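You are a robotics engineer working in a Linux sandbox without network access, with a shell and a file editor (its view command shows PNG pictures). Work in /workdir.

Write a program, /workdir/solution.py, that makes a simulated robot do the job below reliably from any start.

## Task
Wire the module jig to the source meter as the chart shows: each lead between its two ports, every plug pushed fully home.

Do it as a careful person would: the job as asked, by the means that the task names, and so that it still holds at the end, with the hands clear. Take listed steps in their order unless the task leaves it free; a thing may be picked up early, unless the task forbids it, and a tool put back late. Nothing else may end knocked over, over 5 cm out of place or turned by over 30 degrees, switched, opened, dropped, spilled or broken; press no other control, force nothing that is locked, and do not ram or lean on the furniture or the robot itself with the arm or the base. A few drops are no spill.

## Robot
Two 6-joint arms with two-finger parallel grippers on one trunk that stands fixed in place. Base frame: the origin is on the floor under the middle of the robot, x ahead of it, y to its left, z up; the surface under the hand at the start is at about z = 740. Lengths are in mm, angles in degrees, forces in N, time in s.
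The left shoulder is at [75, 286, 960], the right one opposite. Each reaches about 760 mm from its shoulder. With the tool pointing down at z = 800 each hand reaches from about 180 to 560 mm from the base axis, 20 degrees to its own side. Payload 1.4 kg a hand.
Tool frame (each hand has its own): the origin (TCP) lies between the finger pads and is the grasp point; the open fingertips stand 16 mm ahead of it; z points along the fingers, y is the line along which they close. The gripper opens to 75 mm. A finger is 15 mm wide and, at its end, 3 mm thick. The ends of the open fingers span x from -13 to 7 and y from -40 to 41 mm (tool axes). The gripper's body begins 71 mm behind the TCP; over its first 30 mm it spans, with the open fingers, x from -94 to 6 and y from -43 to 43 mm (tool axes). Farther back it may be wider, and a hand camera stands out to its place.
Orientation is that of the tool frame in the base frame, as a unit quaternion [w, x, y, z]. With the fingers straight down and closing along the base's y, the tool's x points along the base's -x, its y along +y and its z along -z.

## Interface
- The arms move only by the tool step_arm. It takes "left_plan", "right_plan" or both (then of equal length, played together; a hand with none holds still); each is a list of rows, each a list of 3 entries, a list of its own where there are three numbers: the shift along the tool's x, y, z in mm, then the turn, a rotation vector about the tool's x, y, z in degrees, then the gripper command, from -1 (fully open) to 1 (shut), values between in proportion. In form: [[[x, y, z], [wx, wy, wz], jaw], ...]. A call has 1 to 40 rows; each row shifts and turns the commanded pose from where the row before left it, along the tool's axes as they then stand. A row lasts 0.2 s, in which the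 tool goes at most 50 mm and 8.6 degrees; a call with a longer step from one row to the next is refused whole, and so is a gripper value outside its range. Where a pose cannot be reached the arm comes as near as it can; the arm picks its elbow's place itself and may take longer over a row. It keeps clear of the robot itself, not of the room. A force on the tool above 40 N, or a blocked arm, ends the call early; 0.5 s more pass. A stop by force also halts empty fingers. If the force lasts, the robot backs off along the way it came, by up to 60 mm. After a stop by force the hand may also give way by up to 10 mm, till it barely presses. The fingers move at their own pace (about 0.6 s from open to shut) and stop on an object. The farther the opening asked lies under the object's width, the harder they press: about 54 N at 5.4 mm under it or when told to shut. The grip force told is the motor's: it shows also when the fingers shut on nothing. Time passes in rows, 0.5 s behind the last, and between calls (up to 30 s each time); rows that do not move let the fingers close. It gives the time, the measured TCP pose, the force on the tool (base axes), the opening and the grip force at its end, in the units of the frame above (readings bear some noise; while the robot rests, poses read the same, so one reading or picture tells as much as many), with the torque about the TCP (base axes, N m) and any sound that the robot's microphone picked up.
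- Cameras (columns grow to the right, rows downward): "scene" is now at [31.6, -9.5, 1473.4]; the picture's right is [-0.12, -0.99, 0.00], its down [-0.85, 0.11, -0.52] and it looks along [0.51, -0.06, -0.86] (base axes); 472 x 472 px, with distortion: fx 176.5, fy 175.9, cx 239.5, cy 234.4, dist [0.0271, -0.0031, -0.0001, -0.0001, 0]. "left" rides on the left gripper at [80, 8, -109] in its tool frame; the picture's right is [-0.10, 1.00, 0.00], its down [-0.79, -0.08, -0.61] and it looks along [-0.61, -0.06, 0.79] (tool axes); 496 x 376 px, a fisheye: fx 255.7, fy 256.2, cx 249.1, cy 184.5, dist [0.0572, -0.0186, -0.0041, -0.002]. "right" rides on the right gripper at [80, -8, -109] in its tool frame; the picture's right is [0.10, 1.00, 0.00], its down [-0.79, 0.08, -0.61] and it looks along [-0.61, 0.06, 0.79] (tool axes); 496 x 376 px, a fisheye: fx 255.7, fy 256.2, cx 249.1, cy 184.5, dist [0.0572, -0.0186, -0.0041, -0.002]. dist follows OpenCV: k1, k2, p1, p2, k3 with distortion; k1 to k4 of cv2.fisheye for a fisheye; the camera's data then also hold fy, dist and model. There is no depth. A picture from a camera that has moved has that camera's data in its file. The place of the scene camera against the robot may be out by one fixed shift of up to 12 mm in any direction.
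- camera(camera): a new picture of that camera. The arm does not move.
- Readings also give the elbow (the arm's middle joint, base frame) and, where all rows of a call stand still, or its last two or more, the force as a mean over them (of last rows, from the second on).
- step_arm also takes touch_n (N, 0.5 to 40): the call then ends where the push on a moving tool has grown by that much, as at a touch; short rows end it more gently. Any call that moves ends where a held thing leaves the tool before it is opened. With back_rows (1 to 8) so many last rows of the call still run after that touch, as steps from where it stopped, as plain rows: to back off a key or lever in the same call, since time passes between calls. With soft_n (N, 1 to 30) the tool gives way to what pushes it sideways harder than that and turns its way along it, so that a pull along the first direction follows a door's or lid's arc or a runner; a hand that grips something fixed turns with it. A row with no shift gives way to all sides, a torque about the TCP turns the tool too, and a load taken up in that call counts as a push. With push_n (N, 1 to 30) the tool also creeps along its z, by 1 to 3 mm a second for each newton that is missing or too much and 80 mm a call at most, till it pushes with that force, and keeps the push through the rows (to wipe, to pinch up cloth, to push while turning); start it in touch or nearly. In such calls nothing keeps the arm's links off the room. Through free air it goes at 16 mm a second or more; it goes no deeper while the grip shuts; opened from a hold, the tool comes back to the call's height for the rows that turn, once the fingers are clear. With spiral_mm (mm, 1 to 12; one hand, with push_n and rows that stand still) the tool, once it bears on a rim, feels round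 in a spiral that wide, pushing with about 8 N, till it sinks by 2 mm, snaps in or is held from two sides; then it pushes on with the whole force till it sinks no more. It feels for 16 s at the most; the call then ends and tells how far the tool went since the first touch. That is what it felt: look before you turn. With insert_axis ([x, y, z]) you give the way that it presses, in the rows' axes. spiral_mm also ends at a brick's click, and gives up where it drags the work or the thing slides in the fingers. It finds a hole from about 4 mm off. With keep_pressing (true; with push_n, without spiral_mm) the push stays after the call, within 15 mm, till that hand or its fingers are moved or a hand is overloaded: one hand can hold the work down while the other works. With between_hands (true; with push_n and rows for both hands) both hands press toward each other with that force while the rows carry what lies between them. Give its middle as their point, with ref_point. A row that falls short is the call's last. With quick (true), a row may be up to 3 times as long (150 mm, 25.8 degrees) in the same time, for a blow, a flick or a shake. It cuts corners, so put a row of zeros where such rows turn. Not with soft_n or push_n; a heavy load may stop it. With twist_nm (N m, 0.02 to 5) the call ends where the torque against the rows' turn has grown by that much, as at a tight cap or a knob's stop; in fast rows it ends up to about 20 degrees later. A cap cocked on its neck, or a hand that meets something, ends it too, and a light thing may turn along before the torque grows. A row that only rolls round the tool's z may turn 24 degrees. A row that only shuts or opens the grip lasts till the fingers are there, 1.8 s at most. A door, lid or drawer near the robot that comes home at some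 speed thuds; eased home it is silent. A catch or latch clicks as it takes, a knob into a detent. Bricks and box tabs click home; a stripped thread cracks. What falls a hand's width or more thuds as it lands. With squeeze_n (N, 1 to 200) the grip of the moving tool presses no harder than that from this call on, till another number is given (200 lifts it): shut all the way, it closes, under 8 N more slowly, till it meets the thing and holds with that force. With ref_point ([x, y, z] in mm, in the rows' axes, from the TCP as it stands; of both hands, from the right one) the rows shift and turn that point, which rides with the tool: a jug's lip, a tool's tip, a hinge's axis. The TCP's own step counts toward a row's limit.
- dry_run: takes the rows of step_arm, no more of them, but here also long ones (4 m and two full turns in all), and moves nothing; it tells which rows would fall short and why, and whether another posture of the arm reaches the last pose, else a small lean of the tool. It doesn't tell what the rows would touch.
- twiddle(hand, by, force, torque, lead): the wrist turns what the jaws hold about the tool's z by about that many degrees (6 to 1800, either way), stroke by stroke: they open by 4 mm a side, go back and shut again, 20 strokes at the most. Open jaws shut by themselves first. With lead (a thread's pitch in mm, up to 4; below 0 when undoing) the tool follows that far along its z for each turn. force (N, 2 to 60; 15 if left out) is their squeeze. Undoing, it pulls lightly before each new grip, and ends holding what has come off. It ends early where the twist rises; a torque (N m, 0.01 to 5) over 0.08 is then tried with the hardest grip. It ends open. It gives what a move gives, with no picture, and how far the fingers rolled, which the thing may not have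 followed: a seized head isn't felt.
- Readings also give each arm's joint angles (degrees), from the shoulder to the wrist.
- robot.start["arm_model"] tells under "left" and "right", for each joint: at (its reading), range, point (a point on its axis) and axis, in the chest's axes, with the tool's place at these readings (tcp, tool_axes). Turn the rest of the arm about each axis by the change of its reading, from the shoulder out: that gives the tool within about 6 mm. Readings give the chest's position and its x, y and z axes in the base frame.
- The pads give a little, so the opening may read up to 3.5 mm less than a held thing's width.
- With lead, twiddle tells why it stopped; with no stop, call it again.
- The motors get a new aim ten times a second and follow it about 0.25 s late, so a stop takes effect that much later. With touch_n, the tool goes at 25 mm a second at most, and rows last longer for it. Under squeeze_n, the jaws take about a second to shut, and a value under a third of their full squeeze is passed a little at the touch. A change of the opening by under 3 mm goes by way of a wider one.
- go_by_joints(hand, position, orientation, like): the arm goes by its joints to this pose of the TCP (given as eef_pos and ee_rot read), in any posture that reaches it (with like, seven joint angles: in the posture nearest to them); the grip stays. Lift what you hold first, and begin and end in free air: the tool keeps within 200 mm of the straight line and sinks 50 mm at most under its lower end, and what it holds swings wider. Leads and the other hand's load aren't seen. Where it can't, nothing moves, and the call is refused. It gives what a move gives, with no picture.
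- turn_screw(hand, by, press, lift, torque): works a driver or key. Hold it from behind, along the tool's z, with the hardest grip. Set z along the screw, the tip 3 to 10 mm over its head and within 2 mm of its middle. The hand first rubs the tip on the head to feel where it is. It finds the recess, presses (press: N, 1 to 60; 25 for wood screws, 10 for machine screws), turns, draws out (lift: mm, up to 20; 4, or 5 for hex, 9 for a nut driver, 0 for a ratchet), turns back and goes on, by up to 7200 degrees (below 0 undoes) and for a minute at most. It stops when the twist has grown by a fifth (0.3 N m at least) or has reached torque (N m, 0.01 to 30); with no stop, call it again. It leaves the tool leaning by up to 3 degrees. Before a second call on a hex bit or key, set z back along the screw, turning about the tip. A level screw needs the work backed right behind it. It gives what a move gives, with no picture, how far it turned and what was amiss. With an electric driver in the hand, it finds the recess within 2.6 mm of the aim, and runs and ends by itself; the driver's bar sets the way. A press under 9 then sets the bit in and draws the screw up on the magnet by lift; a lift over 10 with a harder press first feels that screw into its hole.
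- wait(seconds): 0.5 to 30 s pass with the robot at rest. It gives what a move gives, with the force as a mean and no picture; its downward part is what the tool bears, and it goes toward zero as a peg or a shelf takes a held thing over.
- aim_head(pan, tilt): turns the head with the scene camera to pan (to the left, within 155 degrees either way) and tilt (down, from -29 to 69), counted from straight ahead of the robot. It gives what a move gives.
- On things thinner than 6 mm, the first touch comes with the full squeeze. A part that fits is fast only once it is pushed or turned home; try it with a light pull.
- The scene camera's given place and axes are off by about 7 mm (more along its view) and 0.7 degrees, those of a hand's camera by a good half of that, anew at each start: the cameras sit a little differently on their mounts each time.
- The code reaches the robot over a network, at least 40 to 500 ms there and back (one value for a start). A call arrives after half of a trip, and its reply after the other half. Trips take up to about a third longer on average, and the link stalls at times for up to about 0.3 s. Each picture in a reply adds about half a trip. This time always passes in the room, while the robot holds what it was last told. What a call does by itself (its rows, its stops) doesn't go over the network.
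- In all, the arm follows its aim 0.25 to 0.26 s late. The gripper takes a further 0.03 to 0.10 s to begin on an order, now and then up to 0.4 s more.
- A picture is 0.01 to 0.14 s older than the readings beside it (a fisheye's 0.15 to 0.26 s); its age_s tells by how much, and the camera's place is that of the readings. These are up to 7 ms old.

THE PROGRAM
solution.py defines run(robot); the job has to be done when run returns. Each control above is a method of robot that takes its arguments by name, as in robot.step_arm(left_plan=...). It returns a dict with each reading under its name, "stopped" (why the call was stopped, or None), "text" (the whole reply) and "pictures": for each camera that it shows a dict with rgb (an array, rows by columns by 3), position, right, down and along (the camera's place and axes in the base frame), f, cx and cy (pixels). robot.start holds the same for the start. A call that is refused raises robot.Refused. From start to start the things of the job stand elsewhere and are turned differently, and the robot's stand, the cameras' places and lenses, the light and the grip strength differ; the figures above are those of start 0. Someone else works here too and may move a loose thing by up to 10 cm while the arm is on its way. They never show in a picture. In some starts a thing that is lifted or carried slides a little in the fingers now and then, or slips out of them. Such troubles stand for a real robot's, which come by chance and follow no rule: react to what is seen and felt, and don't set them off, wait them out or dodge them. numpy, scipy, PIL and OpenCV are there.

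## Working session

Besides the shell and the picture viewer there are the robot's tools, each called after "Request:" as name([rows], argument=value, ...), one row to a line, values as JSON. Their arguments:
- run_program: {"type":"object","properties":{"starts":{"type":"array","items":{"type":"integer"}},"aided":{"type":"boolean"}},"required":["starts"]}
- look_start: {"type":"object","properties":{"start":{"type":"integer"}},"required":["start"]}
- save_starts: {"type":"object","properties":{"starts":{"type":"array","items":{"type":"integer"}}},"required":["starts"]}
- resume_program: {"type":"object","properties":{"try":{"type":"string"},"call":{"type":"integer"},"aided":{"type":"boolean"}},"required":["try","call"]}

Start 0 reads:
time: 0.0
left_eef_pos: [263.8, 70.0, 989.9]
left_ee_rot: [0.002, 0.006, 1.0, 0.0]
left_force: [-0.2, -0.7, -0.3]
left_moment: [-0.01, -0.01, -0.01]
left_width: 75.0
left_finger_force: 0.2
left_joint angles: [43.0, 14.4, 0.0, 86.1, 79.3, 90.2, 42.3]
left_elbow: [122.9, 242.1, 1216.0]
right_eef_pos: [302.7, -148.2, 992.6]
right_ee_rot: [0.009, -0.002, 1.0, 0.002]
right_force: [0.0, 0.5, -0.1]
right_moment: [-0.01, 0.0, -0.02]
right_width: 75.0
right_finger_force: 0.1
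right_joint angles: [28.1, 10.6, 0.0, 89.9, 78.4, 90.3, 27.9]
right_elbow: [120.0, -268.1, 1219.0]
chest position: [0.1, -0.0, 960.0]
chest axes: [[1.0, -0.0004, 0.0], [0.0004, 1.0, 0.0], [0.0, 0.0, 1.0]]
head pan, tilt: [-7.0, 59.0]
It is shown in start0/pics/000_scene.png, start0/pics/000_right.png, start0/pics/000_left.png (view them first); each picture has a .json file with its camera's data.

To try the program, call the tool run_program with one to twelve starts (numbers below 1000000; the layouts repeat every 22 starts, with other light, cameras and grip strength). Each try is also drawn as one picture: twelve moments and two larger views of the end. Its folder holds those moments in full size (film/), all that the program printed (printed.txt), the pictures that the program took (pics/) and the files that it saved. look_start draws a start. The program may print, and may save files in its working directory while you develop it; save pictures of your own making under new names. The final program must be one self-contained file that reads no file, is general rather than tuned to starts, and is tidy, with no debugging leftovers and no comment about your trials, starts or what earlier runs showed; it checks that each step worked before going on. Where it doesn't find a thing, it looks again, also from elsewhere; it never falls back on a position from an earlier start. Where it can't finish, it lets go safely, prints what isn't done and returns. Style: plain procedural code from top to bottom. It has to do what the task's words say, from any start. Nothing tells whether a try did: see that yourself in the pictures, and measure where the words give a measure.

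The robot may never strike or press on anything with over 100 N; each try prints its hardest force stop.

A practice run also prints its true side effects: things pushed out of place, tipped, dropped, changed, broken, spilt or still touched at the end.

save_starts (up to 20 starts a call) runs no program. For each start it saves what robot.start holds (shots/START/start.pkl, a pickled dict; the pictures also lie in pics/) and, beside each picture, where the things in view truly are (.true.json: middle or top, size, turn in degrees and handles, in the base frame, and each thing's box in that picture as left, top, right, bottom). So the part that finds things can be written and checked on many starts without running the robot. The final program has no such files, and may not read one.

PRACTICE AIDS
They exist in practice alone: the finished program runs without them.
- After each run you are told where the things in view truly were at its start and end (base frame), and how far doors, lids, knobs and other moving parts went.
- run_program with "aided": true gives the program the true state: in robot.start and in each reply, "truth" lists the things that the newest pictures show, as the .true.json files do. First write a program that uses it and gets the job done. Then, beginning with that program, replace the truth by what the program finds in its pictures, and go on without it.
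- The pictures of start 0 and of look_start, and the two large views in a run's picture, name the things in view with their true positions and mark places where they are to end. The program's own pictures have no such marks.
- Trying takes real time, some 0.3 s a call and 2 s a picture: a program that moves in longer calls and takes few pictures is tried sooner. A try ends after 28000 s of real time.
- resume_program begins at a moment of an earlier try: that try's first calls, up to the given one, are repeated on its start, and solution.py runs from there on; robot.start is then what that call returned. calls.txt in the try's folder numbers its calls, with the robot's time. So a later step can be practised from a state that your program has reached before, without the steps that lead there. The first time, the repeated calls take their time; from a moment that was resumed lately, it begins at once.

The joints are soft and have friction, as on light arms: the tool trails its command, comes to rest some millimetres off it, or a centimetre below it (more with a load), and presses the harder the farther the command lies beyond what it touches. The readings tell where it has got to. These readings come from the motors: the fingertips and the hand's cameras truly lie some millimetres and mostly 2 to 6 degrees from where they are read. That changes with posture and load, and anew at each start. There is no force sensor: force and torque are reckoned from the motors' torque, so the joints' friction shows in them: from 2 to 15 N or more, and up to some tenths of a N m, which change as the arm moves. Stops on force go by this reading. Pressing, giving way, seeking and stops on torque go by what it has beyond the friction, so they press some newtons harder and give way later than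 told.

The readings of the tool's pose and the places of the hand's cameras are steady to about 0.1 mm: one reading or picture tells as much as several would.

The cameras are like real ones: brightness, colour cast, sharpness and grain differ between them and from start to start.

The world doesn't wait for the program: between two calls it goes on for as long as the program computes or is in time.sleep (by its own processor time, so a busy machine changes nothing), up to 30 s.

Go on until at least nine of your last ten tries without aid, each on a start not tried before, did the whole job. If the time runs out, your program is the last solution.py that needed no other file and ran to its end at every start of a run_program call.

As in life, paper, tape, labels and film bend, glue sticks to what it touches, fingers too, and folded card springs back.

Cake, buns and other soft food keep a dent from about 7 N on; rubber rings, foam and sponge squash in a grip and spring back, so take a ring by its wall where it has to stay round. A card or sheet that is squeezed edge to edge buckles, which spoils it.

```bash
cd /workdir; ls -laR . | head -50; cat start0/pics/*.json; nproc; free -g; python3 -V
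```

```text
.:
total 16
drwxr-xr-x  4 agent agent 4096 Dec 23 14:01 .
drwxr-xr-x 22 root  root  4096 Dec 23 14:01 ..
drwxr-xr-x  2 agent agent 4096 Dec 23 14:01 pics
drwxr-xr-x  3 agent agent 4096 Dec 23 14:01 start0

./pics:
total 8
drwxr-xr-x 2 agent agent 4096 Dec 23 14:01 .
drwxr-xr-x 4 agent agent 4096 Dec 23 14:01 ..

./start0:
total 12
drwxr-xr-x 3 agent agent 4096 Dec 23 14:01 .
drwxr-xr-x 4 agent agent 4096 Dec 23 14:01 ..
drwxr-xr-x 2 agent agent 4096 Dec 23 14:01 pics

./start0/pics:
total 852
drwxr-xr-x 2 agent agent   4096 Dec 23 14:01 .
drwxr-xr-x 3 agent agent   4096 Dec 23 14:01 ..
-rw-r--r-- 1 agent agent    271 Jan  1  1970 000_left.json
-rw-r--r-- 1 agent agent 262604 Jan  1  1970 000_left.png
-rw-r--r-- 1 agent agent    274 Jan  1  1970 000_right.json
-rw-r--r-- 1 agent agent 235839 Jan  1  1970 000_right.png
-rw-r--r-- 1 agent agent    274 Jan  1  1970 000_scene.json
-rw-r--r-- 1 agent agent 345321 Jan  1  1970 000_scene.png
{"position": [183.6, 79.3, 1098.7], "right": [0.1083, 0.9942, 0.0011], "down": [0.7815, -0.0858, 0.618], "along": [0.6145, -0.066, -0.7862], "f": 255.7, "cx": 249.1, "cy": 184.5, "fy": 256.2, "dist": [0.0572, -0.0186, -0.0041, -0.002], "model": "fisheye", "age_s": 0.209}{"position": [221.7, -157.2, 1099.9], "right": [-0.1018, 0.9948, 0.0021], "down": [0.7748, 0.0781, 0.6273], "along": [0.6239, 0.0654, -0.7787], "f": 255.7, "cx": 249.1, "cy": 184.5, "fy": 256.2, "dist": [0.0572, -0.0186, -0.0041, -0.002], "model": "fisheye", "age_s": 0.226}{"position": [31.6, -9.5, 1473.4], "right": [-0.1229, -0.9924, 0.0], "down": [-0.8507, 0.1053, -0.515], "along": [0.5111, -0.0633, -0.8572], "f": 176.5, "cx": 239.5, "cy": 234.4, "fy": 175.9, "dist": [0.0271, -0.0031, -0.0001, -0.0001, 0], "model": "radial", "age_s": 0.097}2
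               total        used        free      shared  buff/cache   available
Mem:               3           0           3           0           0           3
Swap:              0           0           0
Python 3.13.15
```

View /workdir/start0/pics/000_scene.png

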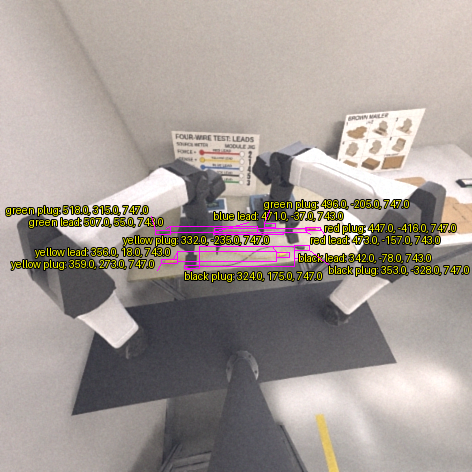

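View /workdir/start0/pics/000_right.png

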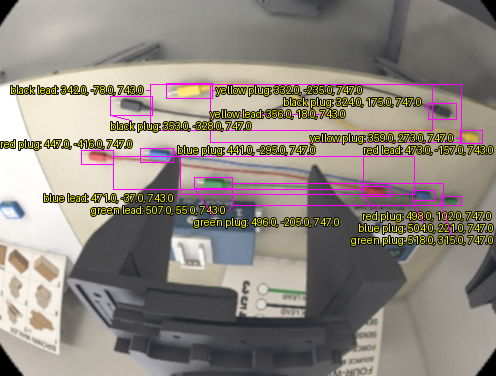

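View /workdir/start0/pics/000_left.png

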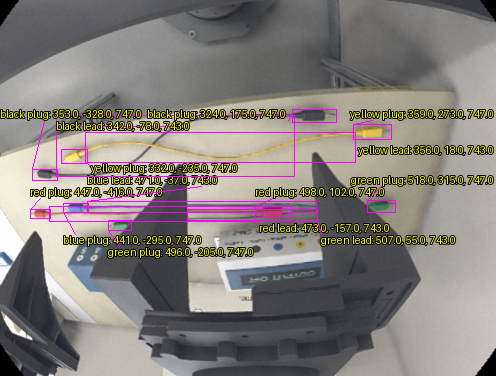

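Request:
save_starts(starts=[0,1,2,3,4,5,6,7,8,9,10,11,12,13,14,15,16,17,18,19])

```text
shots/0: start.pkl, pics/000_scene.true.json, pics/000_right.true.json, pics/000_left.true.json
shots/1: start.pkl, pics/000_scene.true.json, pics/000_right.true.json, pics/000_left.true.json
shots/2: start.pkl, pics/000_scene.true.json, pics/000_right.true.json, pics/000_left.true.json
shots/3: start.pkl, pics/000_scene.true.json, pics/000_right.true.json, pics/000_left.true.json
shots/4: start.pkl, pics/000_scene.true.json, pics/000_right.true.json, pics/000_left.true.json
shots/5: start.pkl, pics/000_scene.true.json, pics/000_right.true.json, pics/000_left.true.json
shots/6: start.pkl, pics/000_scene.true.json, pics/000_right.true.json, pics/000_left.true.json
shots/7: start.pkl, pics/000_scene.true.json, pics/000_right.true.json, pics/000_left.true.json
shots/8: start.pkl, pics/000_scene.true.json, pics/000_right.true.json, pics/000_left.true.json
shots/9: start.pkl, pics/000_scene.true.json, pics/000_right.true.json, pics/000_left.true.json
shots/10: start.pkl, pics/000_scene.true.json, pics/000_right.true.json, pics/000_left.true.json
shots/11: start.pkl, pics/000_scene.true.json, pics/000_right.true.json, pics/000_left.true.json
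shots/12: start.pkl, pics/000_scene.true.json, pics/000_right.true.json, pics/000_left.true.json
shots/13: start.pkl, pics/000_scene.true.json, pics/000_right.true.json, pics/000_left.true.json
shots/14: start.pkl, pics/000_scene.true.json, pics/000_right.true.json, pics/000_left.true.json
shots/15: start.pkl, pics/000_scene.true.json, pics/000_right.true.json, pics/000_left.true.json
shots/16: start.pkl, pics/000_scene.true.json, pics/000_right.true.json, pics/000_left.true.json
shots/17: start.pkl, pics/000_scene.true.json, pics/000_right.true.json, pics/000_left.true.json
shots/18: start.pkl, pics/000_scene.true.json, pics/000_right.true.json, pics/000_left.true.json
shots/19: start.pkl, pics/000_scene.true.json, pics/000_right.true.json, pics/000_left.true.json
```

Request:
look_start(start=1)

```text
time: 0.0
left_eef_pos: [293.8, 155.6, 989.5]
left_ee_rot: [0.0, 0.005, 1.0, -0.005]
left_force: [-0.1, -0.3, -0.2]
left_moment: [-0.02, 0.03, -0.01]
left_width: 75.1
left_finger_force: 0.0
left_joint angles: [27.2, 8.7, 0.0, 93.0, 78.0, 89.4, 26.6]
left_elbow: [113.0, 273.0, 1221.0]
right_eef_pos: [265.7, -69.4, 989.9]
right_ee_rot: [0.007, -0.004, 1.0, -0.001]
right_force: [0.2, 0.3, -0.2]
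right_moment: [-0.01, -0.01, 0.0]
right_width: 75.1
right_finger_force: 0.0
right_joint angles: [43.1, 14.6, 0.0, 85.7, 79.3, 90.6, 42.6]
right_elbow: [123.1, -240.9, 1215.1]
chest position: [0.1, 0.1, 960.0]
chest axes: [[1.0, 0.0, 0.0], [0.0, 1.0, 0.0], [0.0, 0.0, 1.0]]
head pan, tilt: [6.0, 61.4]
pictures: runs/002_start1/pics/000_scene.png, runs/002_start1/pics/000_right.png, runs/002_start1/pics/000_left.png
```

```bash
cd /workdir; cat shots/0/pics/000_scene.true.json; echo; cat shots/0/pics/000_left.true.json; echo; python3 -c "
import pickle
d=pickle.load(open('shots/0/start.pkl','rb'))
for k,v in d.items():
    if k!='pictures': print(k,':',v)
for k,v in d['pictures'].items(): print(k,{a:(b if a!='rgb' else b.shape) for a,b in v.items()})
"; pip list 2>/dev/null
```

```text
{"time_s": 0.0, "things": [{"name": "red lead", "centre": [473.0, -157.0, 743.0], "corners": [[450.0, -385.0, 747.0], [495.0, 71.0, 747.0], [495.0, 71.0, 747.0], [450.0, -385.0, 747.0]], "top_z": 747.0, "box": [214, 228, 306, 232]}, {"name": "red plug", "centre": [498.0, 102.0, 747.0], "size": [14.0, 14.0, 66.0], "yaw": -99.0, "tilt": 90, "foot_top_z": [740.0, 754.0]}, {"name": "red plug", "centre": [447.0, -416.0, 747.0], "size": [14.0, 14.0, 66.0], "yaw": 83.0, "tilt": 90, "foot_top_z": [740.0, 754.0], "box": [305, 227, 320, 230]}, {"name": "yellow lead", "centre": [356.0, 18.0, 743.0], "corners": [[327.0, -204.0, 747.0], [359.0, 242.0, 747.0], [359.0, 242.0, 747.0], [327.0, -204.0, 747.0]], "top_z": 747.0, "box": [177, 251, 276, 261]}, {"name": "yellow plug", "centre": [359.0, 273.0, 747.0], "size": [14.0, 14.0, 66.0], "yaw": -89.0, "tilt": 90, "foot_top_z": [740.0, 754.0], "box": [161, 259, 177, 263]}, {"name": "yellow plug", "centre": [332.0, -235.0, 747.0], "size": [14.0, 14.0, 66.0],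 "yaw": 120.0, "tilt": 90, "foot_top_z": [740.0, 754.0], "box": [276, 252, 289, 257]}, {"name": "blue lead", "centre": [471.0, -37.0, 743.0], "corners": [[445.0, -264.0, 747.0], [500.0, 191.0, 747.0], [500.0, 191.0, 747.0], [445.0, -264.0, 747.0]], "top_z": 747.0, "box": [213, 232, 283, 234]}, {"name": "blue plug", "centre": [504.0, 221.0, 747.0], "size": [14.0, 14.0, 66.0], "yaw": -118.0, "tilt": 90, "foot_top_z": [740.0, 754.0]}, {"name": "blue plug", "centre": [441.0, -295.0, 747.0], "size": [14.0, 14.0, 66.0], "yaw": 83.0, "tilt": 90, "foot_top_z": [740.0, 754.0]}, {"name": "black lead", "centre": [342.0, -78.0, 743.0], "corners": [[360.0, -298.0, 747.0], [360.0, -298.0, 747.0], [322.0, 144.0, 747.0], [322.0, 144.0, 747.0]], "top_z": 747.0, "box": [199, 246, 294, 266]}, {"name": "black plug", "centre": [324.0, 175.0, 747.0], "size": [14.0, 14.0, 66.0], "yaw": -108.0, "tilt": 90, "foot_top_z": [740.0, 754.0], "box": [184, 265, 199, 268]}, {"name": "black plug", "centre": [353.0, -328.0, 747.0], "size": [14.0, 14.0, 66.0], "yaw": 44.0, "tilt": 90, "foot_top_z": [740.0, 754.0], "box": [294, 245, 309, 250]}, {"name": "green lead", "centre": [507.0, 55.0, 743.0], "corners": [[497.0, -174.0, 747.0], [516.0, 284.0, 747.0], [516.0, 284.0, 747.0], [497.0, -174.0, 747.0]], "top_z": 747.0, "box": [170, 226, 257, 232]}, {"name": "green plug", "centre": [518.0, 315.0, 747.0], "size": [14.0, 14.0, 66.0], "yaw": -84.0, "tilt": 90, "foot_top_z": [740.0, 754.0], "box": [155, 230, 170, 234]}, {"name": "green plug", "centre": [496.0, -205.0, 747.0], "size": [14.0, 14.0, 66.0], "yaw": 88.0, "tilt": 90, "foot_top_z": [740.0, 754.0], "box": [264, 223, 275, 227]}]}
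{"time_s": 0.0, "things": [{"name": "red lead", "centre": [473.0, -157.0, 743.0], "corners": [[450.0, -385.0, 747.0], [495.0, 71.0, 747.0], [495.0, 71.0, 747.0], [450.0, -385.0, 747.0]], "top_z": 747.0, "box": [49, 206, 255, 221]}, {"name": "red plug", "centre": [498.0, 102.0, 747.0], "size": [14.0, 14.0, 66.0], "yaw": -99.0, "tilt": 90, "foot_top_z": [740.0, 754.0], "box": [255, 206, 291, 217]}, {"name": "red plug", "centre": [447.0, -416.0, 747.0], "size": [14.0, 14.0, 66.0], "yaw": 83.0, "tilt": 90, "foot_top_z": [740.0, 754.0], "box": [30, 209, 50, 218]}, {"name": "yellow lead", "centre": [356.0, 18.0, 743.0], "corners": [[327.0, -204.0, 747.0], [359.0, 242.0, 747.0], [359.0, 242.0, 747.0], [327.0, -204.0, 747.0]], "top_z": 747.0, "box": [85, 132, 355, 162]}, {"name": "yellow plug", "centre": [359.0, 273.0, 747.0], "size": [14.0, 14.0, 66.0], "yaw": -89.0, "tilt": 90, "foot_top_z": [740.0, 754.0], "box": [353, 124, 391, 139]}, {"name": "yellow plug", "centre": [332.0, -235.0, 747.0], "size": [14.0, 14.0, 66.0], "yaw": 120.0, "tilt": 90, "foot_top_z": [740.0, 754.0], "box": [61, 149, 87, 163]}, {"name": "blue lead", "centre": [471.0, -37.0, 743.0], "corners": [[445.0, -264.0, 747.0], [500.0, 191.0, 747.0], [500.0, 191.0, 747.0], [445.0, -264.0, 747.0]], "top_z": 747.0, "box": [87, 201, 316, 212]}, {"name": "blue plug", "centre": [504.0, 221.0, 747.0], "size": [14.0, 14.0, 66.0], "yaw": -118.0, "tilt": 90, "foot_top_z": [740.0, 754.0]}, {"name": "blue plug", "centre": [441.0, -295.0, 747.0], "size": [14.0, 14.0, 66.0], "yaw": 83.0, "tilt": 90, "foot_top_z": [740.0, 754.0], "box": [63, 203, 88, 212]}, {"name": "black lead", "centre": [342.0, -78.0, 743.0], "corners": [[360.0, -298.0, 747.0], [360.0, -298.0, 747.0], [322.0, 144.0, 747.0], [322.0, 144.0, 747.0]], "top_z":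 747.0, "box": [56, 115, 294, 176]}, {"name": "black plug", "centre": [324.0, 175.0, 747.0], "size": [14.0, 14.0, 66.0], "yaw": -108.0, "tilt": 90, "foot_top_z": [740.0, 754.0], "box": [292, 109, 336, 122]}, {"name": "black plug", "centre": [353.0, -328.0, 747.0], "size": [14.0, 14.0, 66.0], "yaw": 44.0, "tilt": 90, "foot_top_z": [740.0, 754.0], "box": [32, 169, 57, 180]}, {"name": "green lead", "centre": [507.0, 55.0, 743.0], "corners": [[497.0, -174.0, 747.0], [516.0, 284.0, 747.0], [516.0, 284.0, 747.0], [497.0, -174.0, 747.0]], "top_z": 747.0, "box": [187, 209, 317, 220]}, {"name": "green plug", "centre": [518.0, 315.0, 747.0], "size": [14.0, 14.0, 66.0], "yaw": -84.0, "tilt": 90, "foot_top_z": [740.0, 754.0], "box": [367, 200, 395, 212]}, {"name": "green plug", "centre": [496.0, -205.0, 747.0], "size": [14.0, 14.0, 66.0], "yaw": 88.0, "tilt": 90, "foot_top_z": [740.0, 754.0], "box": [108, 220, 131, 230]}]}
stopped : None
text : time: 0.0
left_eef_pos: [263.8, 70.0, 989.9]
left_ee_rot: [0.002, 0.006, 1.0, 0.0]
left_force: [-0.2, -0.7, -0.3]
left_moment: [-0.01, -0.01, -0.01]
left_width: 75.0
left_finger_force: 0.2
left_joint angles: [43.0, 14.4, 0.0, 86.1, 79.3, 90.2, 42.3]
left_elbow: [122.9, 242.1, 1216.0]
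right_eef_pos: [302.7, -148.2, 992.6]
right_ee_rot: [0.009, -0.002, 1.0, 0.002]
right_force: [0.0, 0.5, -0.1]
right_moment: [-0.01, 0.0, -0.02]
right_width: 75.0
right_finger_force: 0.1
right_joint angles: [28.1, 10.6, 0.0, 89.9, 78.4, 90.3, 27.9]
right_elbow: [120.0, -268.1, 1219.0]
chest position: [0.1, -0.0, 960.0]
chest axes: [[1.0, -0.0004, 0.0], [0.0004, 1.0, 0.0], [0.0, 0.0, 1.0]]
head pan, tilt: [-7.0, 59.0]
time : 0.0
left_eef_pos : [263.8, 70.0, 989.9]
left_ee_rot : [0.002, 0.006, 1.0, 0.0]
left_force : [-0.2, -0.7, -0.3]
left_moment : [-0.01, -0.01, -0.01]
left_width : 75.0
left_finger_force : 0.2
left_joint angles : [43.0, 14.4, 0.0, 86.1, 79.3, 90.2, 42.3]
left_elbow : [122.9, 242.1, 1216.0]
right_eef_pos : [302.7, -148.2, 992.6]
right_ee_rot : [0.009, -0.002, 1.0, 0.002]
right_force : [0.0, 0.5, -0.1]
right_moment : [-0.01, 0.0, -0.02]
right_width : 75.0
right_finger_force : 0.1
right_joint angles : [28.1, 10.6, 0.0, 89.9, 78.4, 90.3, 27.9]
right_elbow : [120.0, -268.1, 1219.0]
chest position : [0.1, -0.0, 960.0]
chest axes : [[1.0, -0.0004, 0.0], [0.0004, 1.0, 0.0], [0.0, 0.0, 1.0]]
head pan, tilt : [-7.0, 59.0]
arm_model : {'left': {'at': [42.98, 14.35, 0.0, 86.07, 79.31, 90.22, 42.3], 'range': [[-148.0, 173.0], [-88.0, 118.0], [0.0, 0.0], [2.0, 175.0], [-88.0, 88.0], [2.0, 178.0], [-118.0, 118.0]], 'point': [[60.0, 300.0, -40.9], [74.6, 286.3, 0.0], [74.6, 286.3, 0.0], [122.5, 241.7, 255.8], [306.7, 70.1, 270.5], [335.9, 42.9, 196.6], [307.2, 69.8, 161.2]], 'axis': [[0.0, 0.0, -1.0], [0.6817, 0.7316, 0.0], [0.0, 0.0, 0.0], [0.6817, 0.7316, 0.0], [0.6817, 0.7316, 0.0], [0.7316, -0.6817, 0.0047], [-0.006, 0.0004, 1.0]], 'slides': [False, False, False, False, False, False, False], 'tcp': [264.0, 70.3, 29.9], 'tool_axes': [[-0.9999, 0.0119, -0.006], [0.0119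, 0.9999, -0.0003], [0.006, -0.0004, -1.0]]}, 'right': {'at': [28.11, 10.62, 0.0, 89.94, 78.44, 90.31, 27.91], 'range': [[-148.0, 173.0], [-88.0, 118.0], [0.0, 0.0], [2.0, 175.0], [-88.0, 88.0], [2.0, 178.0], [-118.0, 118.0]], 'point': [[60.0, -300.0, -40.9], [77.6, -290.6, 0.0], [77.6, -290.6, 0.0], [120.6, -267.6, 259.5], [342.7, -149.0, 273.6], [378.7, -129.8, 200.3], [344.5, -148.3, 164.3]], 'axis': [[0.0, 0.0, 1.0], [-0.4711, 0.8821, 0.0], [0.0, 0.0, 0.0], [-0.4711, 0.8821, 0.0], [-0.4711, 0.8821, 0.0], [-0.8819, -0.471, -0.0175], [0.018, 0.0034, -0.9998]], 'slides': [False, False, False, False, False, False, False], 'tcp': [302.9, -148.0, 32.5], 'tool_axes': [[-0.9998, -0.0033, -0.018], [-0.0034, 1.0, 0.0034], [0.018, 0.0034, -0.9998]]}}
scene {'position': array([  31.6,   -9.5, 1473.4]), 'right': array([-0.1229, -0.9924,  0.    ]), 'down': array([-0.8507,  0.1053, -0.515 ]), 'along': array([ 0.5111, -0.0633, -0.8572]), 'f': 176.5, 'cx': 239.5, 'cy': 234.4, 'fy': 175.9, 'dist': array([ 0.0271, -0.0031, -0.0001, -0.0001,  0.    ]), 'model': 'radial', 'age_s': 0.097, 'rgb': (472, 472, 3)}
right {'position': array([ 221.7, -157.2, 1099.9]), 'right': array([-0.1018,  0.9948,  0.0021]), 'down': array([0.7748, 0.0781, 0.6273]), 'along': array([ 0.6239,  0.0654, -0.7787]), 'f': 255.7, 'cx': 249.1, 'cy': 184.5, 'fy': 256.2, 'dist': array([ 0.0572, -0.0186, -0.0041, -0.002 ]), 'model': 'fisheye', 'age_s': 0.226, 'rgb': (376, 496, 3)}
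left {'position': array([ 183.6,   79.3, 1098.7]), 'right': array([0.1083, 0.9942, 0.0011]), 'down': array([ 0.7815, -0.0858,  0.618 ]), 'along': array([ 0.6145, -0.066 , -0.7862]), 'f': 255.7, 'cx': 249.1, 'cy': 184.5, 'fy': 256.2, 'dist': array([ 0.0572, -0.0186, -0.0041, -0.002 ]), 'model': 'fisheye', 'age_s': 0.209, 'rgb': (376, 496, 3)}
```

```bash
cd /workdir; mkdir -p tmp; python3 -c "
import pickle,cv2,numpy as np
ims=[]
for s in range(6):
    d=pickle.load(open(f'shots/{s}/start.pkl','rb'))
    im=d['pictures']['scene']['rgb'][100:300,110:370]
    ims.append(cv2.resize(im,None,fx=2.5,fy=2.5,interpolation=cv2.INTER_CUBIC))
cv2.imwrite('tmp/a.png',np.vstack([np.hstack(ims[:2]),np.hstack(ims[2:4]),np.hstack(ims[4:])])[:,:,::-1])
"
```

```text
(no output)
```

View /workdir/tmp/a.png

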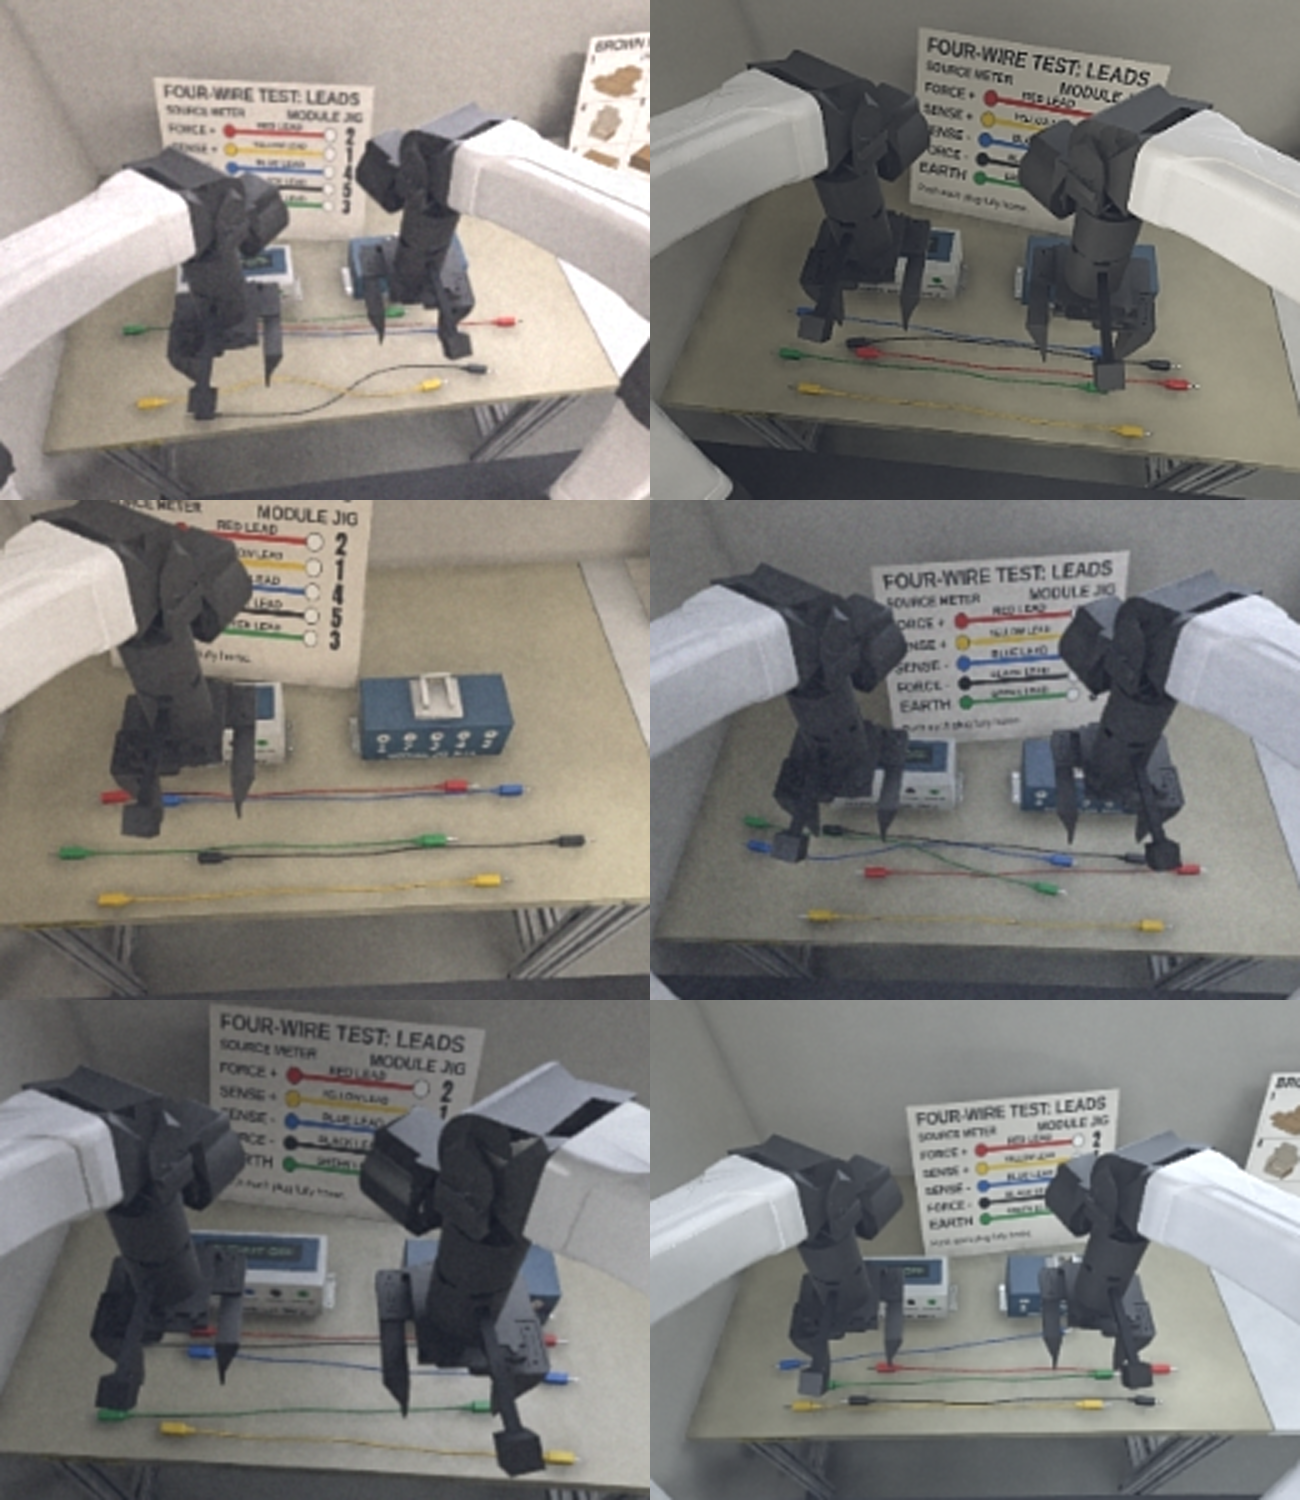

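```bash
cd /workdir; python3 -c "
import pickle,cv2,numpy as np,json
ims=[]
for s in range(6,18):
    d=pickle.load(open(f'shots/{s}/start.pkl','rb'))
    im=d['pictures']['scene']['rgb'][70:310,110:370]
    ims.append(cv2.resize(im,None,fx=1.8,fy=1.8,interpolation=cv2.INTER_CUBIC))
cv2.imwrite('tmp/a.png',np.vstack([np.hstack(ims[i*4:i*4+4]) for i in range(3)])[:,:,::-1])
ims=[]
for s in range(0,3):
    d=pickle.load(open(f'shots/{s}/start.pkl','rb'))
    ims.append(np.hstack([cv2.resize(d['pictures'][c]['rgb'][::-1,::-1],None,fx=1.5,fy=1.5,interpolation=cv2.INTER_CUBIC) for c in ['left','right']]))
cv2.imwrite('tmp/b.png',np.vstack(ims)[:,:,::-1])
for s in range(20):
    d=pickle.load(open(f'shots/{s}/start.pkl','rb'))
    names=set()
    P=[]
    for c in ['scene','left','right']:
        for t in json.load(open(f'shots/{s}/pics/000_{c}.true.json'))['things']:
            names.add(t['name'])
            if 'plug' in t['name']:
                e=(t['name'][:3],*[int(v) for v in t['centre']],int(t['yaw']))
                if e not in P: P.append(e)
    print(s,d['left_eef_pos'],d['right_eef_pos'],d['head pan, tilt'],d['chest position'],d['pictures']['scene']['f'],d['pictures']['scene']['rgb'].shape,d['pictures']['left']['f'],d['pictures']['left']['rgb'].shape,[n for n in names if 'plug' not in n and 'lead' not in n])
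    print('   ',P)
"; python3 -c "import cv2,scipy,numpy;print(cv2.__version__,scipy.__version__,numpy.__version__)"; python3 -c "import torch"; python3 -c "import mujoco"; python3 -c "import matplotlib"; which gcc g++ cc
```

```text
0 [263.8, 70.0, 989.9] [302.7, -148.2, 992.6] [-7.0, 59.0] [0.1, -0.0, 960.0] 176.5 (472, 472, 3) 255.7 (376, 496, 3) []
    [('red', 498, 102, 747, -99), ('red', 447, -416, 747, 83), ('yel', 359, 273, 747, -89), ('yel', 332, -235, 747, 120), ('blu', 504, 221, 747, -118), ('blu', 441, -295, 747, 83), ('bla', 324, 175, 747, -108), ('bla', 353, -328, 747, 44), ('gre', 518, 315, 747, -84), ('gre', 496, -205, 747, 88)]
1 [293.8, 155.6, 989.5] [265.7, -69.4, 989.9] [6.0, 61.4] [0.1, 0.1, 960.0] 188.7 (472, 472, 3) 255.7 (376, 496, 3) []
    [('red', 362, 230, 747, -91), ('red', 359, -290, 747, 88), ('yel', 287, 309, 747, -93), ('yel', 271, -211, 747, 86), ('blu', 430, 352, 747, -92), ('blu', 406, -167, 747, 88), ('bla', 379, 252, 747, -72), ('bla', 392, -265, 747, 88), ('gre', 347, 358, 747, -92), ('gre', 339, -162, 747, 89)]
2 [314.2, 111.7, 990.8] [268.3, -457.2, 1027.7] [-2.0, 62.2] [-0.1, 0.0, 959.9] 226.6 (472, 472, 3) 255.7 (376, 496, 3) []
    [('red', 485, 302, 747, -79), ('red', 482, -218, 747, 88), ('yel', 319, 282, 747, -90), ('yel', 325, -238, 747, 88), ('blu', 476, 221, 747, -89), ('blu', 471, -299, 747, 90), ('bla', 378, 152, 747, -91), ('bla', 381, -368, 747, 89), ('gre', 393, 347, 747, -91), ('gre', 392, -173, 747, 90)]
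3 [301.2, 143.4, 989.6] [304.1, -146.7, 992.3] [1.8, 60.8] [-0.0, -0.1, 959.9] 192.1 (472, 472, 3) 255.7 (376, 496, 3) []
    [('red', 359, 166, 747, -77), ('red', 380, -353, 747, 91), ('yel', 282, 243, 747, -91), ('yel', 281, -277, 747, 88), ('blu', 401, 367, 747, -156), ('blu', 390, -146, 747, 85), ('bla', 438, 250, 747, -92), ('bla', 398, -269, 747, 85), ('gre', 449, 386, 747, -120), ('gre', 338, -119, 747, -119)]
4 [292.2, 159.5, 989.8] [257.3, -85.0, 1023.4] [3.3, 57.5] [0.1, -0.0, 959.9] 225.8 (472, 472, 3) 255.7 (376, 496, 3) []
    [('red', 497, 229, 747, -91), ('red', 510, -291, 747, 92), ('yel', 336, 237, 747, -92), ('yel', 325, -283, 747, 87), ('blu', 459, 223, 747, -91), ('blu', 445, -297, 747, 90), ('bla', 468, 331, 747, -84), ('bla', 490, -189, 747, 84), ('gre', 352, 326, 747, -86), ('gre', 394, -192, 747, 95)]
5 [302.3, 141.8, 989.6] [298.6, -146.4, 989.2] [-0.7, 57.7] [0.2, 0.1, 960.0] 173.4 (472, 472, 3) 255.7 (376, 496, 3) []
    [('red', 422, 161, 747, -95), ('red', 412, -359, 747, 88), ('yel', 346, 300, 747, -91), ('yel', 342, -220, 747, 89), ('blu', 432, 343, 747, -81), ('blu', 498, -173, 747, 99), ('bla', 356, 203, 747, -91), ('bla', 348, -316, 747, 85), ('gre', 388, 268, 747, -90), ('gre', 403, -252, 747, 92)]
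6 [308.7, 132.9, 990.4] [280.7, -180.2, 1031.5] [-6.6, 61.2] [-0.1, -0.1, 960.0] 191.1 (472, 472, 3) 255.7 (376, 496, 3) []
    [('red', 449, 111, 747, -95), ('red', 415, -408, 747, 84), ('yel', 283, 182, 747, -92), ('yel', 271, -338, 747, 86), ('blu', 353, 285, 747, -23), ('blu', 440, -217, 749, 8), ('bla', 329, 103, 747, -91), ('bla', 330, -417, 747, 90), ('gre', 427, 200, 747, -47), ('gre', 352, -312, 747, 54)]
7 [326.3, 222.4, 989.3] [267.5, -50.2, 989.8] [1.3, 60.4] [-0.1, 0.1, 960.1] 234.8 (472, 472, 3) 255.7 (376, 496, 3) []
    [('red', 453, 224, 747, -95), ('red', 437, -296, 747, 87), ('yel', 271, 331, 747, -90), ('yel', 280, -189, 747, 89), ('blu', 420, 340, 747, -86), ('blu', 432, -180, 747, 90), ('bla', 321, 204, 747, -83), ('bla', 341, -315, 747, 88), ('gre', 384, 353, 747, -97), ('gre', 363, -166, 747, 92)]
8 [258.6, 84.2, 989.9] [327.8, -218.7, 989.3] [3.7, 53.0] [-0.0, -0.2, 960.0] 174.6 (472, 472, 3) 255.7 (376, 496, 3) []
    [('red', 451, 239, 747, -94), ('red', 451, -280, 747, 90), ('yel', 296, 271, 747, -92), ('yel', 284, -249, 747, 86), ('blu', 421, 210, 747, -89), ('blu', 411, -310, 747, 90), ('bla', 325, 123, 747, -109), ('bla', 365, -376, 747, 36), ('gre', 356, 212, 747, -74), ('gre', 348, -301, 747, 94)]
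9 [335.2, 212.6, 989.3] [265.6, -69.1, 989.2] [0.9, 57.8] [0.2, 0.1, 959.9] 185.0 (472, 472, 3) 255.7 (376, 496, 3) []
    [('red', 477, 226, 747, -96), ('red', 458, -293, 747, 88), ('yel', 332, 293, 747, -91), ('yel', 329, -227, 747, 87), ('blu', 437, 348, 747, -89), ('blu', 439, -172, 747, 92), ('bla', 376, 197, 747, -106), ('bla', 405, -310, 747, 54), ('gre', 404, 275, 747, -91), ('gre', 387, -237, 747, 134)]
10 [267.8, 60.6, 1018.6] [294.1, -154.8, 989.5] [-6.4, 61.4] [-0.1, -0.1, 959.8] 222.6 (472, 472, 3) 255.7 (376, 496, 3) []
    [('red', 365, 89, 747, -78), ('red', 436, -425, 747, 118), ('yel', 291, 264, 747, -91), ('yel', 286, -256, 747, 87), ('blu', 460, 279, 747, -164), ('blu', 378, -227, 749, 154), ('bla', 326, 117, 747, -85), ('bla', 380, -400, 747, 95), ('gre', 373, 190, 747, -80), ('gre', 437, -325, 747, 99)]
11 [309.0, 122.9, 990.2] [301.4, -139.7, 989.9] [-6.1, 60.4] [0.1, 0.1, 959.9] 214.3 (472, 472, 3) 255.7 (376, 496, 3) []
    [('red', 437, 182, 747, -93), ('red', 448, -338, 747, 91), ('yel', 406, 317, 747, -88), ('yel', 435, -203, 747, 91), ('blu', 385, 180, 747, -88), ('blu', 390, -340, 747, 92), ('bla', 303, 125, 747, -92), ('bla', 298, -395, 747, 89), ('gre', 337, 204, 747, -91), ('gre', 338, -316, 747, 90)]
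12 [277.9, 189.6, 1031.7] [284.9, -432.5, 986.0] [7.1, 54.5] [-0.0, -0.0, 960.0] 235.1 (472, 472, 3) 255.7 (376, 496, 3) []
    [('red', 476, 173, 747, -89), ('red', 523, -345, 747, 95), ('yel', 326, 427, 747, -90), ('yel', 339, -93, 747, 89), ('blu', 455, 310, 747, -76), ('blu', 444, -200, 747, 130), ('bla', 355, 294, 747, -92), ('bla', 349, -225, 747, 89), ('gre', 407, 346, 747, -80), ('gre', 487, -168, 747, 101)]
13 [311.8, 245.3, 988.2] [268.0, -47.9, 989.5] [5.9, 60.1] [-0.2, -0.1, 960.0] 201.9 (472, 472, 3) 255.7 (376, 496, 3) []
    [('red', 442, 185, 747, -97), ('red', 492, -332, 747, 96), ('yel', 311, 376, 747, -102), ('yel', 282, -143, 747, 82), ('blu', 401, 303, 747, 86), ('blu', 431, -216, 747, 88), ('bla', 313, 256, 747, -93), ('bla', 299, -264, 747, 89), ('gre', 447, 412, 747, -71), ('gre', 346, -97, 747, 76)]
14 [265.9, 66.8, 990.3] [288.5, -167.1, 989.4] [-5.2, 58.7] [-0.1, -0.0, 960.0] 193.1 (472, 472, 3) 255.7 (376, 496, 3) []
    [('red', 428, 109, 747, -92), ('red', 447, -410, 747, 92), ('yel', 334, 163, 747, -90), ('yel', 339, -357, 747, 88), ('blu', 525, 287, 747, -95), ('blu', 463, -230, 747, 84), ('bla', 368, 168, 747, -93), ('bla', 368, -352, 747, 89), ('gre', 498, 173, 747, 97), ('gre', 511, -347, 747, 95)]
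15 [310.5, 121.6, 989.9] [308.5, -122.5, 990.3] [-2.5, 56.7] [0.1, -0.1, 960.1] 210.4 (472, 472, 3) 255.7 (376, 496, 3) []
    [('red', 424, 218, 747, -97), ('red', 424, -302, 747, 91), ('yel', 497, 128, 747, 75), ('yel', 437, -388, 747, 79), ('blu', 524, 370, 747, -91), ('blu', 506, -150, 747, 90), ('bla', 364, 191, 747, -92), ('bla', 358, -329, 747, 88), ('gre', 480, 217, 747, -115), ('gre', 472, -302, 747, 91)]
16 [305.9, 128.9, 989.8] [248.9, -479.7, 987.4] [-4.9, 58.8] [-0.1, -0.1, 960.0] 200.0 (472, 472, 3) 255.7 (376, 496, 3) []
    [('red', 511, 194, 747, -95), ('red', 482, -325, 747, 85), ('yel', 398, 303, 747, -86), ('yel', 507, -187, 747, -54), ('blu', 468, 191, 747, -100), ('blu', 448, -328, 747, 104), ('bla', 320, 151, 747, -91), ('bla', 322, -369, 747, 89), ('gre', 435, 184, 747, 79), ('gre', 387, -332, 747, 90)]
17 [303.9, 139.3, 989.5] [306.7, -126.9, 989.9] [-1.5, 60.3] [-0.0, -0.1, 960.0] 218.0 (472, 472, 3) 255.7 (376, 496, 3) []
    [('red', 447, 174, 747, -96), ('red', 369, -341, 747, 82), ('yel', 279, 219, 747, -91), ('yel', 282, -301, 747, 88), ('blu', 385, 285, 747, -169), ('blu', 402, -216, 747, -111), ('bla', 318, 218, 747, -93), ('bla', 318, -302, 747, 89), ('gre', 423, 327, 747, 179), ('gre', 348, -187, 747, 132)]
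18 [311.4, 121.6, 990.2] [298.3, -145.4, 989.8] [-4.6, 60.8] [0.0, 0.1, 960.0] 194.0 (472, 472, 3) 255.7 (376, 496, 3) []
    [('red', 432, 112, 747, -89), ('red', 480, -406, 747, 95), ('yel', 306, 300, 747, -92), ('yel', 289, -220, 747, 88), ('blu', 413, 319, 747, -89), ('blu', 409, -201, 747, 91), ('bla', 315, 151, 747, -95), ('bla', 289, -368, 747, 82), ('gre', 354, 217, 747, -91), ('gre', 357, -303, 747, 90)]
19 [293.9, 157.5, 990.2] [268.2, -456.5, 1029.0] [3.7, 56.4] [-0.0, -0.0, 959.7] 190.8 (472, 472, 3) 255.7 (376, 496, 3) []
    [('red', 425, 137, 747, 101), ('red', 525, -372, 747, 116), ('yel', 406, 361, 747, -75), ('yel', 520, -145, 747, -69), ('blu', 437, 241, 747, 88), ('blu', 448, -278, 747, 62), ('bla', 475, 116, 747, -48), ('bla', 458, -403, 747, 45), ('gre', 501, 240, 747, -91), ('gre', 494, -280, 747, -98)]
4.12.0 1.16.1 2.3.5Traceback (most recent call last):
  File "<string>", line 1, in <module>
    import torch
ModuleNotFoundError: No module named 'torch'
Traceback (most recent call last):
  File "<string>", line 1, in <module>
    import matplotlib
ModuleNotFoundError: No module named 'matplotlib'
which: no gcc in (/usr/local/sbin:/usr/local/bin:/usr/sbin:/usr/bin:/sbin:/bin)
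which: no g++ in (/usr/local/sbin:/usr/local/bin:/usr/sbin:/usr/bin:/sbin:/bin)
which: no cc in (/usr/local/sbin:/usr/local/bin:/usr/sbin:/usr/bin:/sbin:/bin)
```

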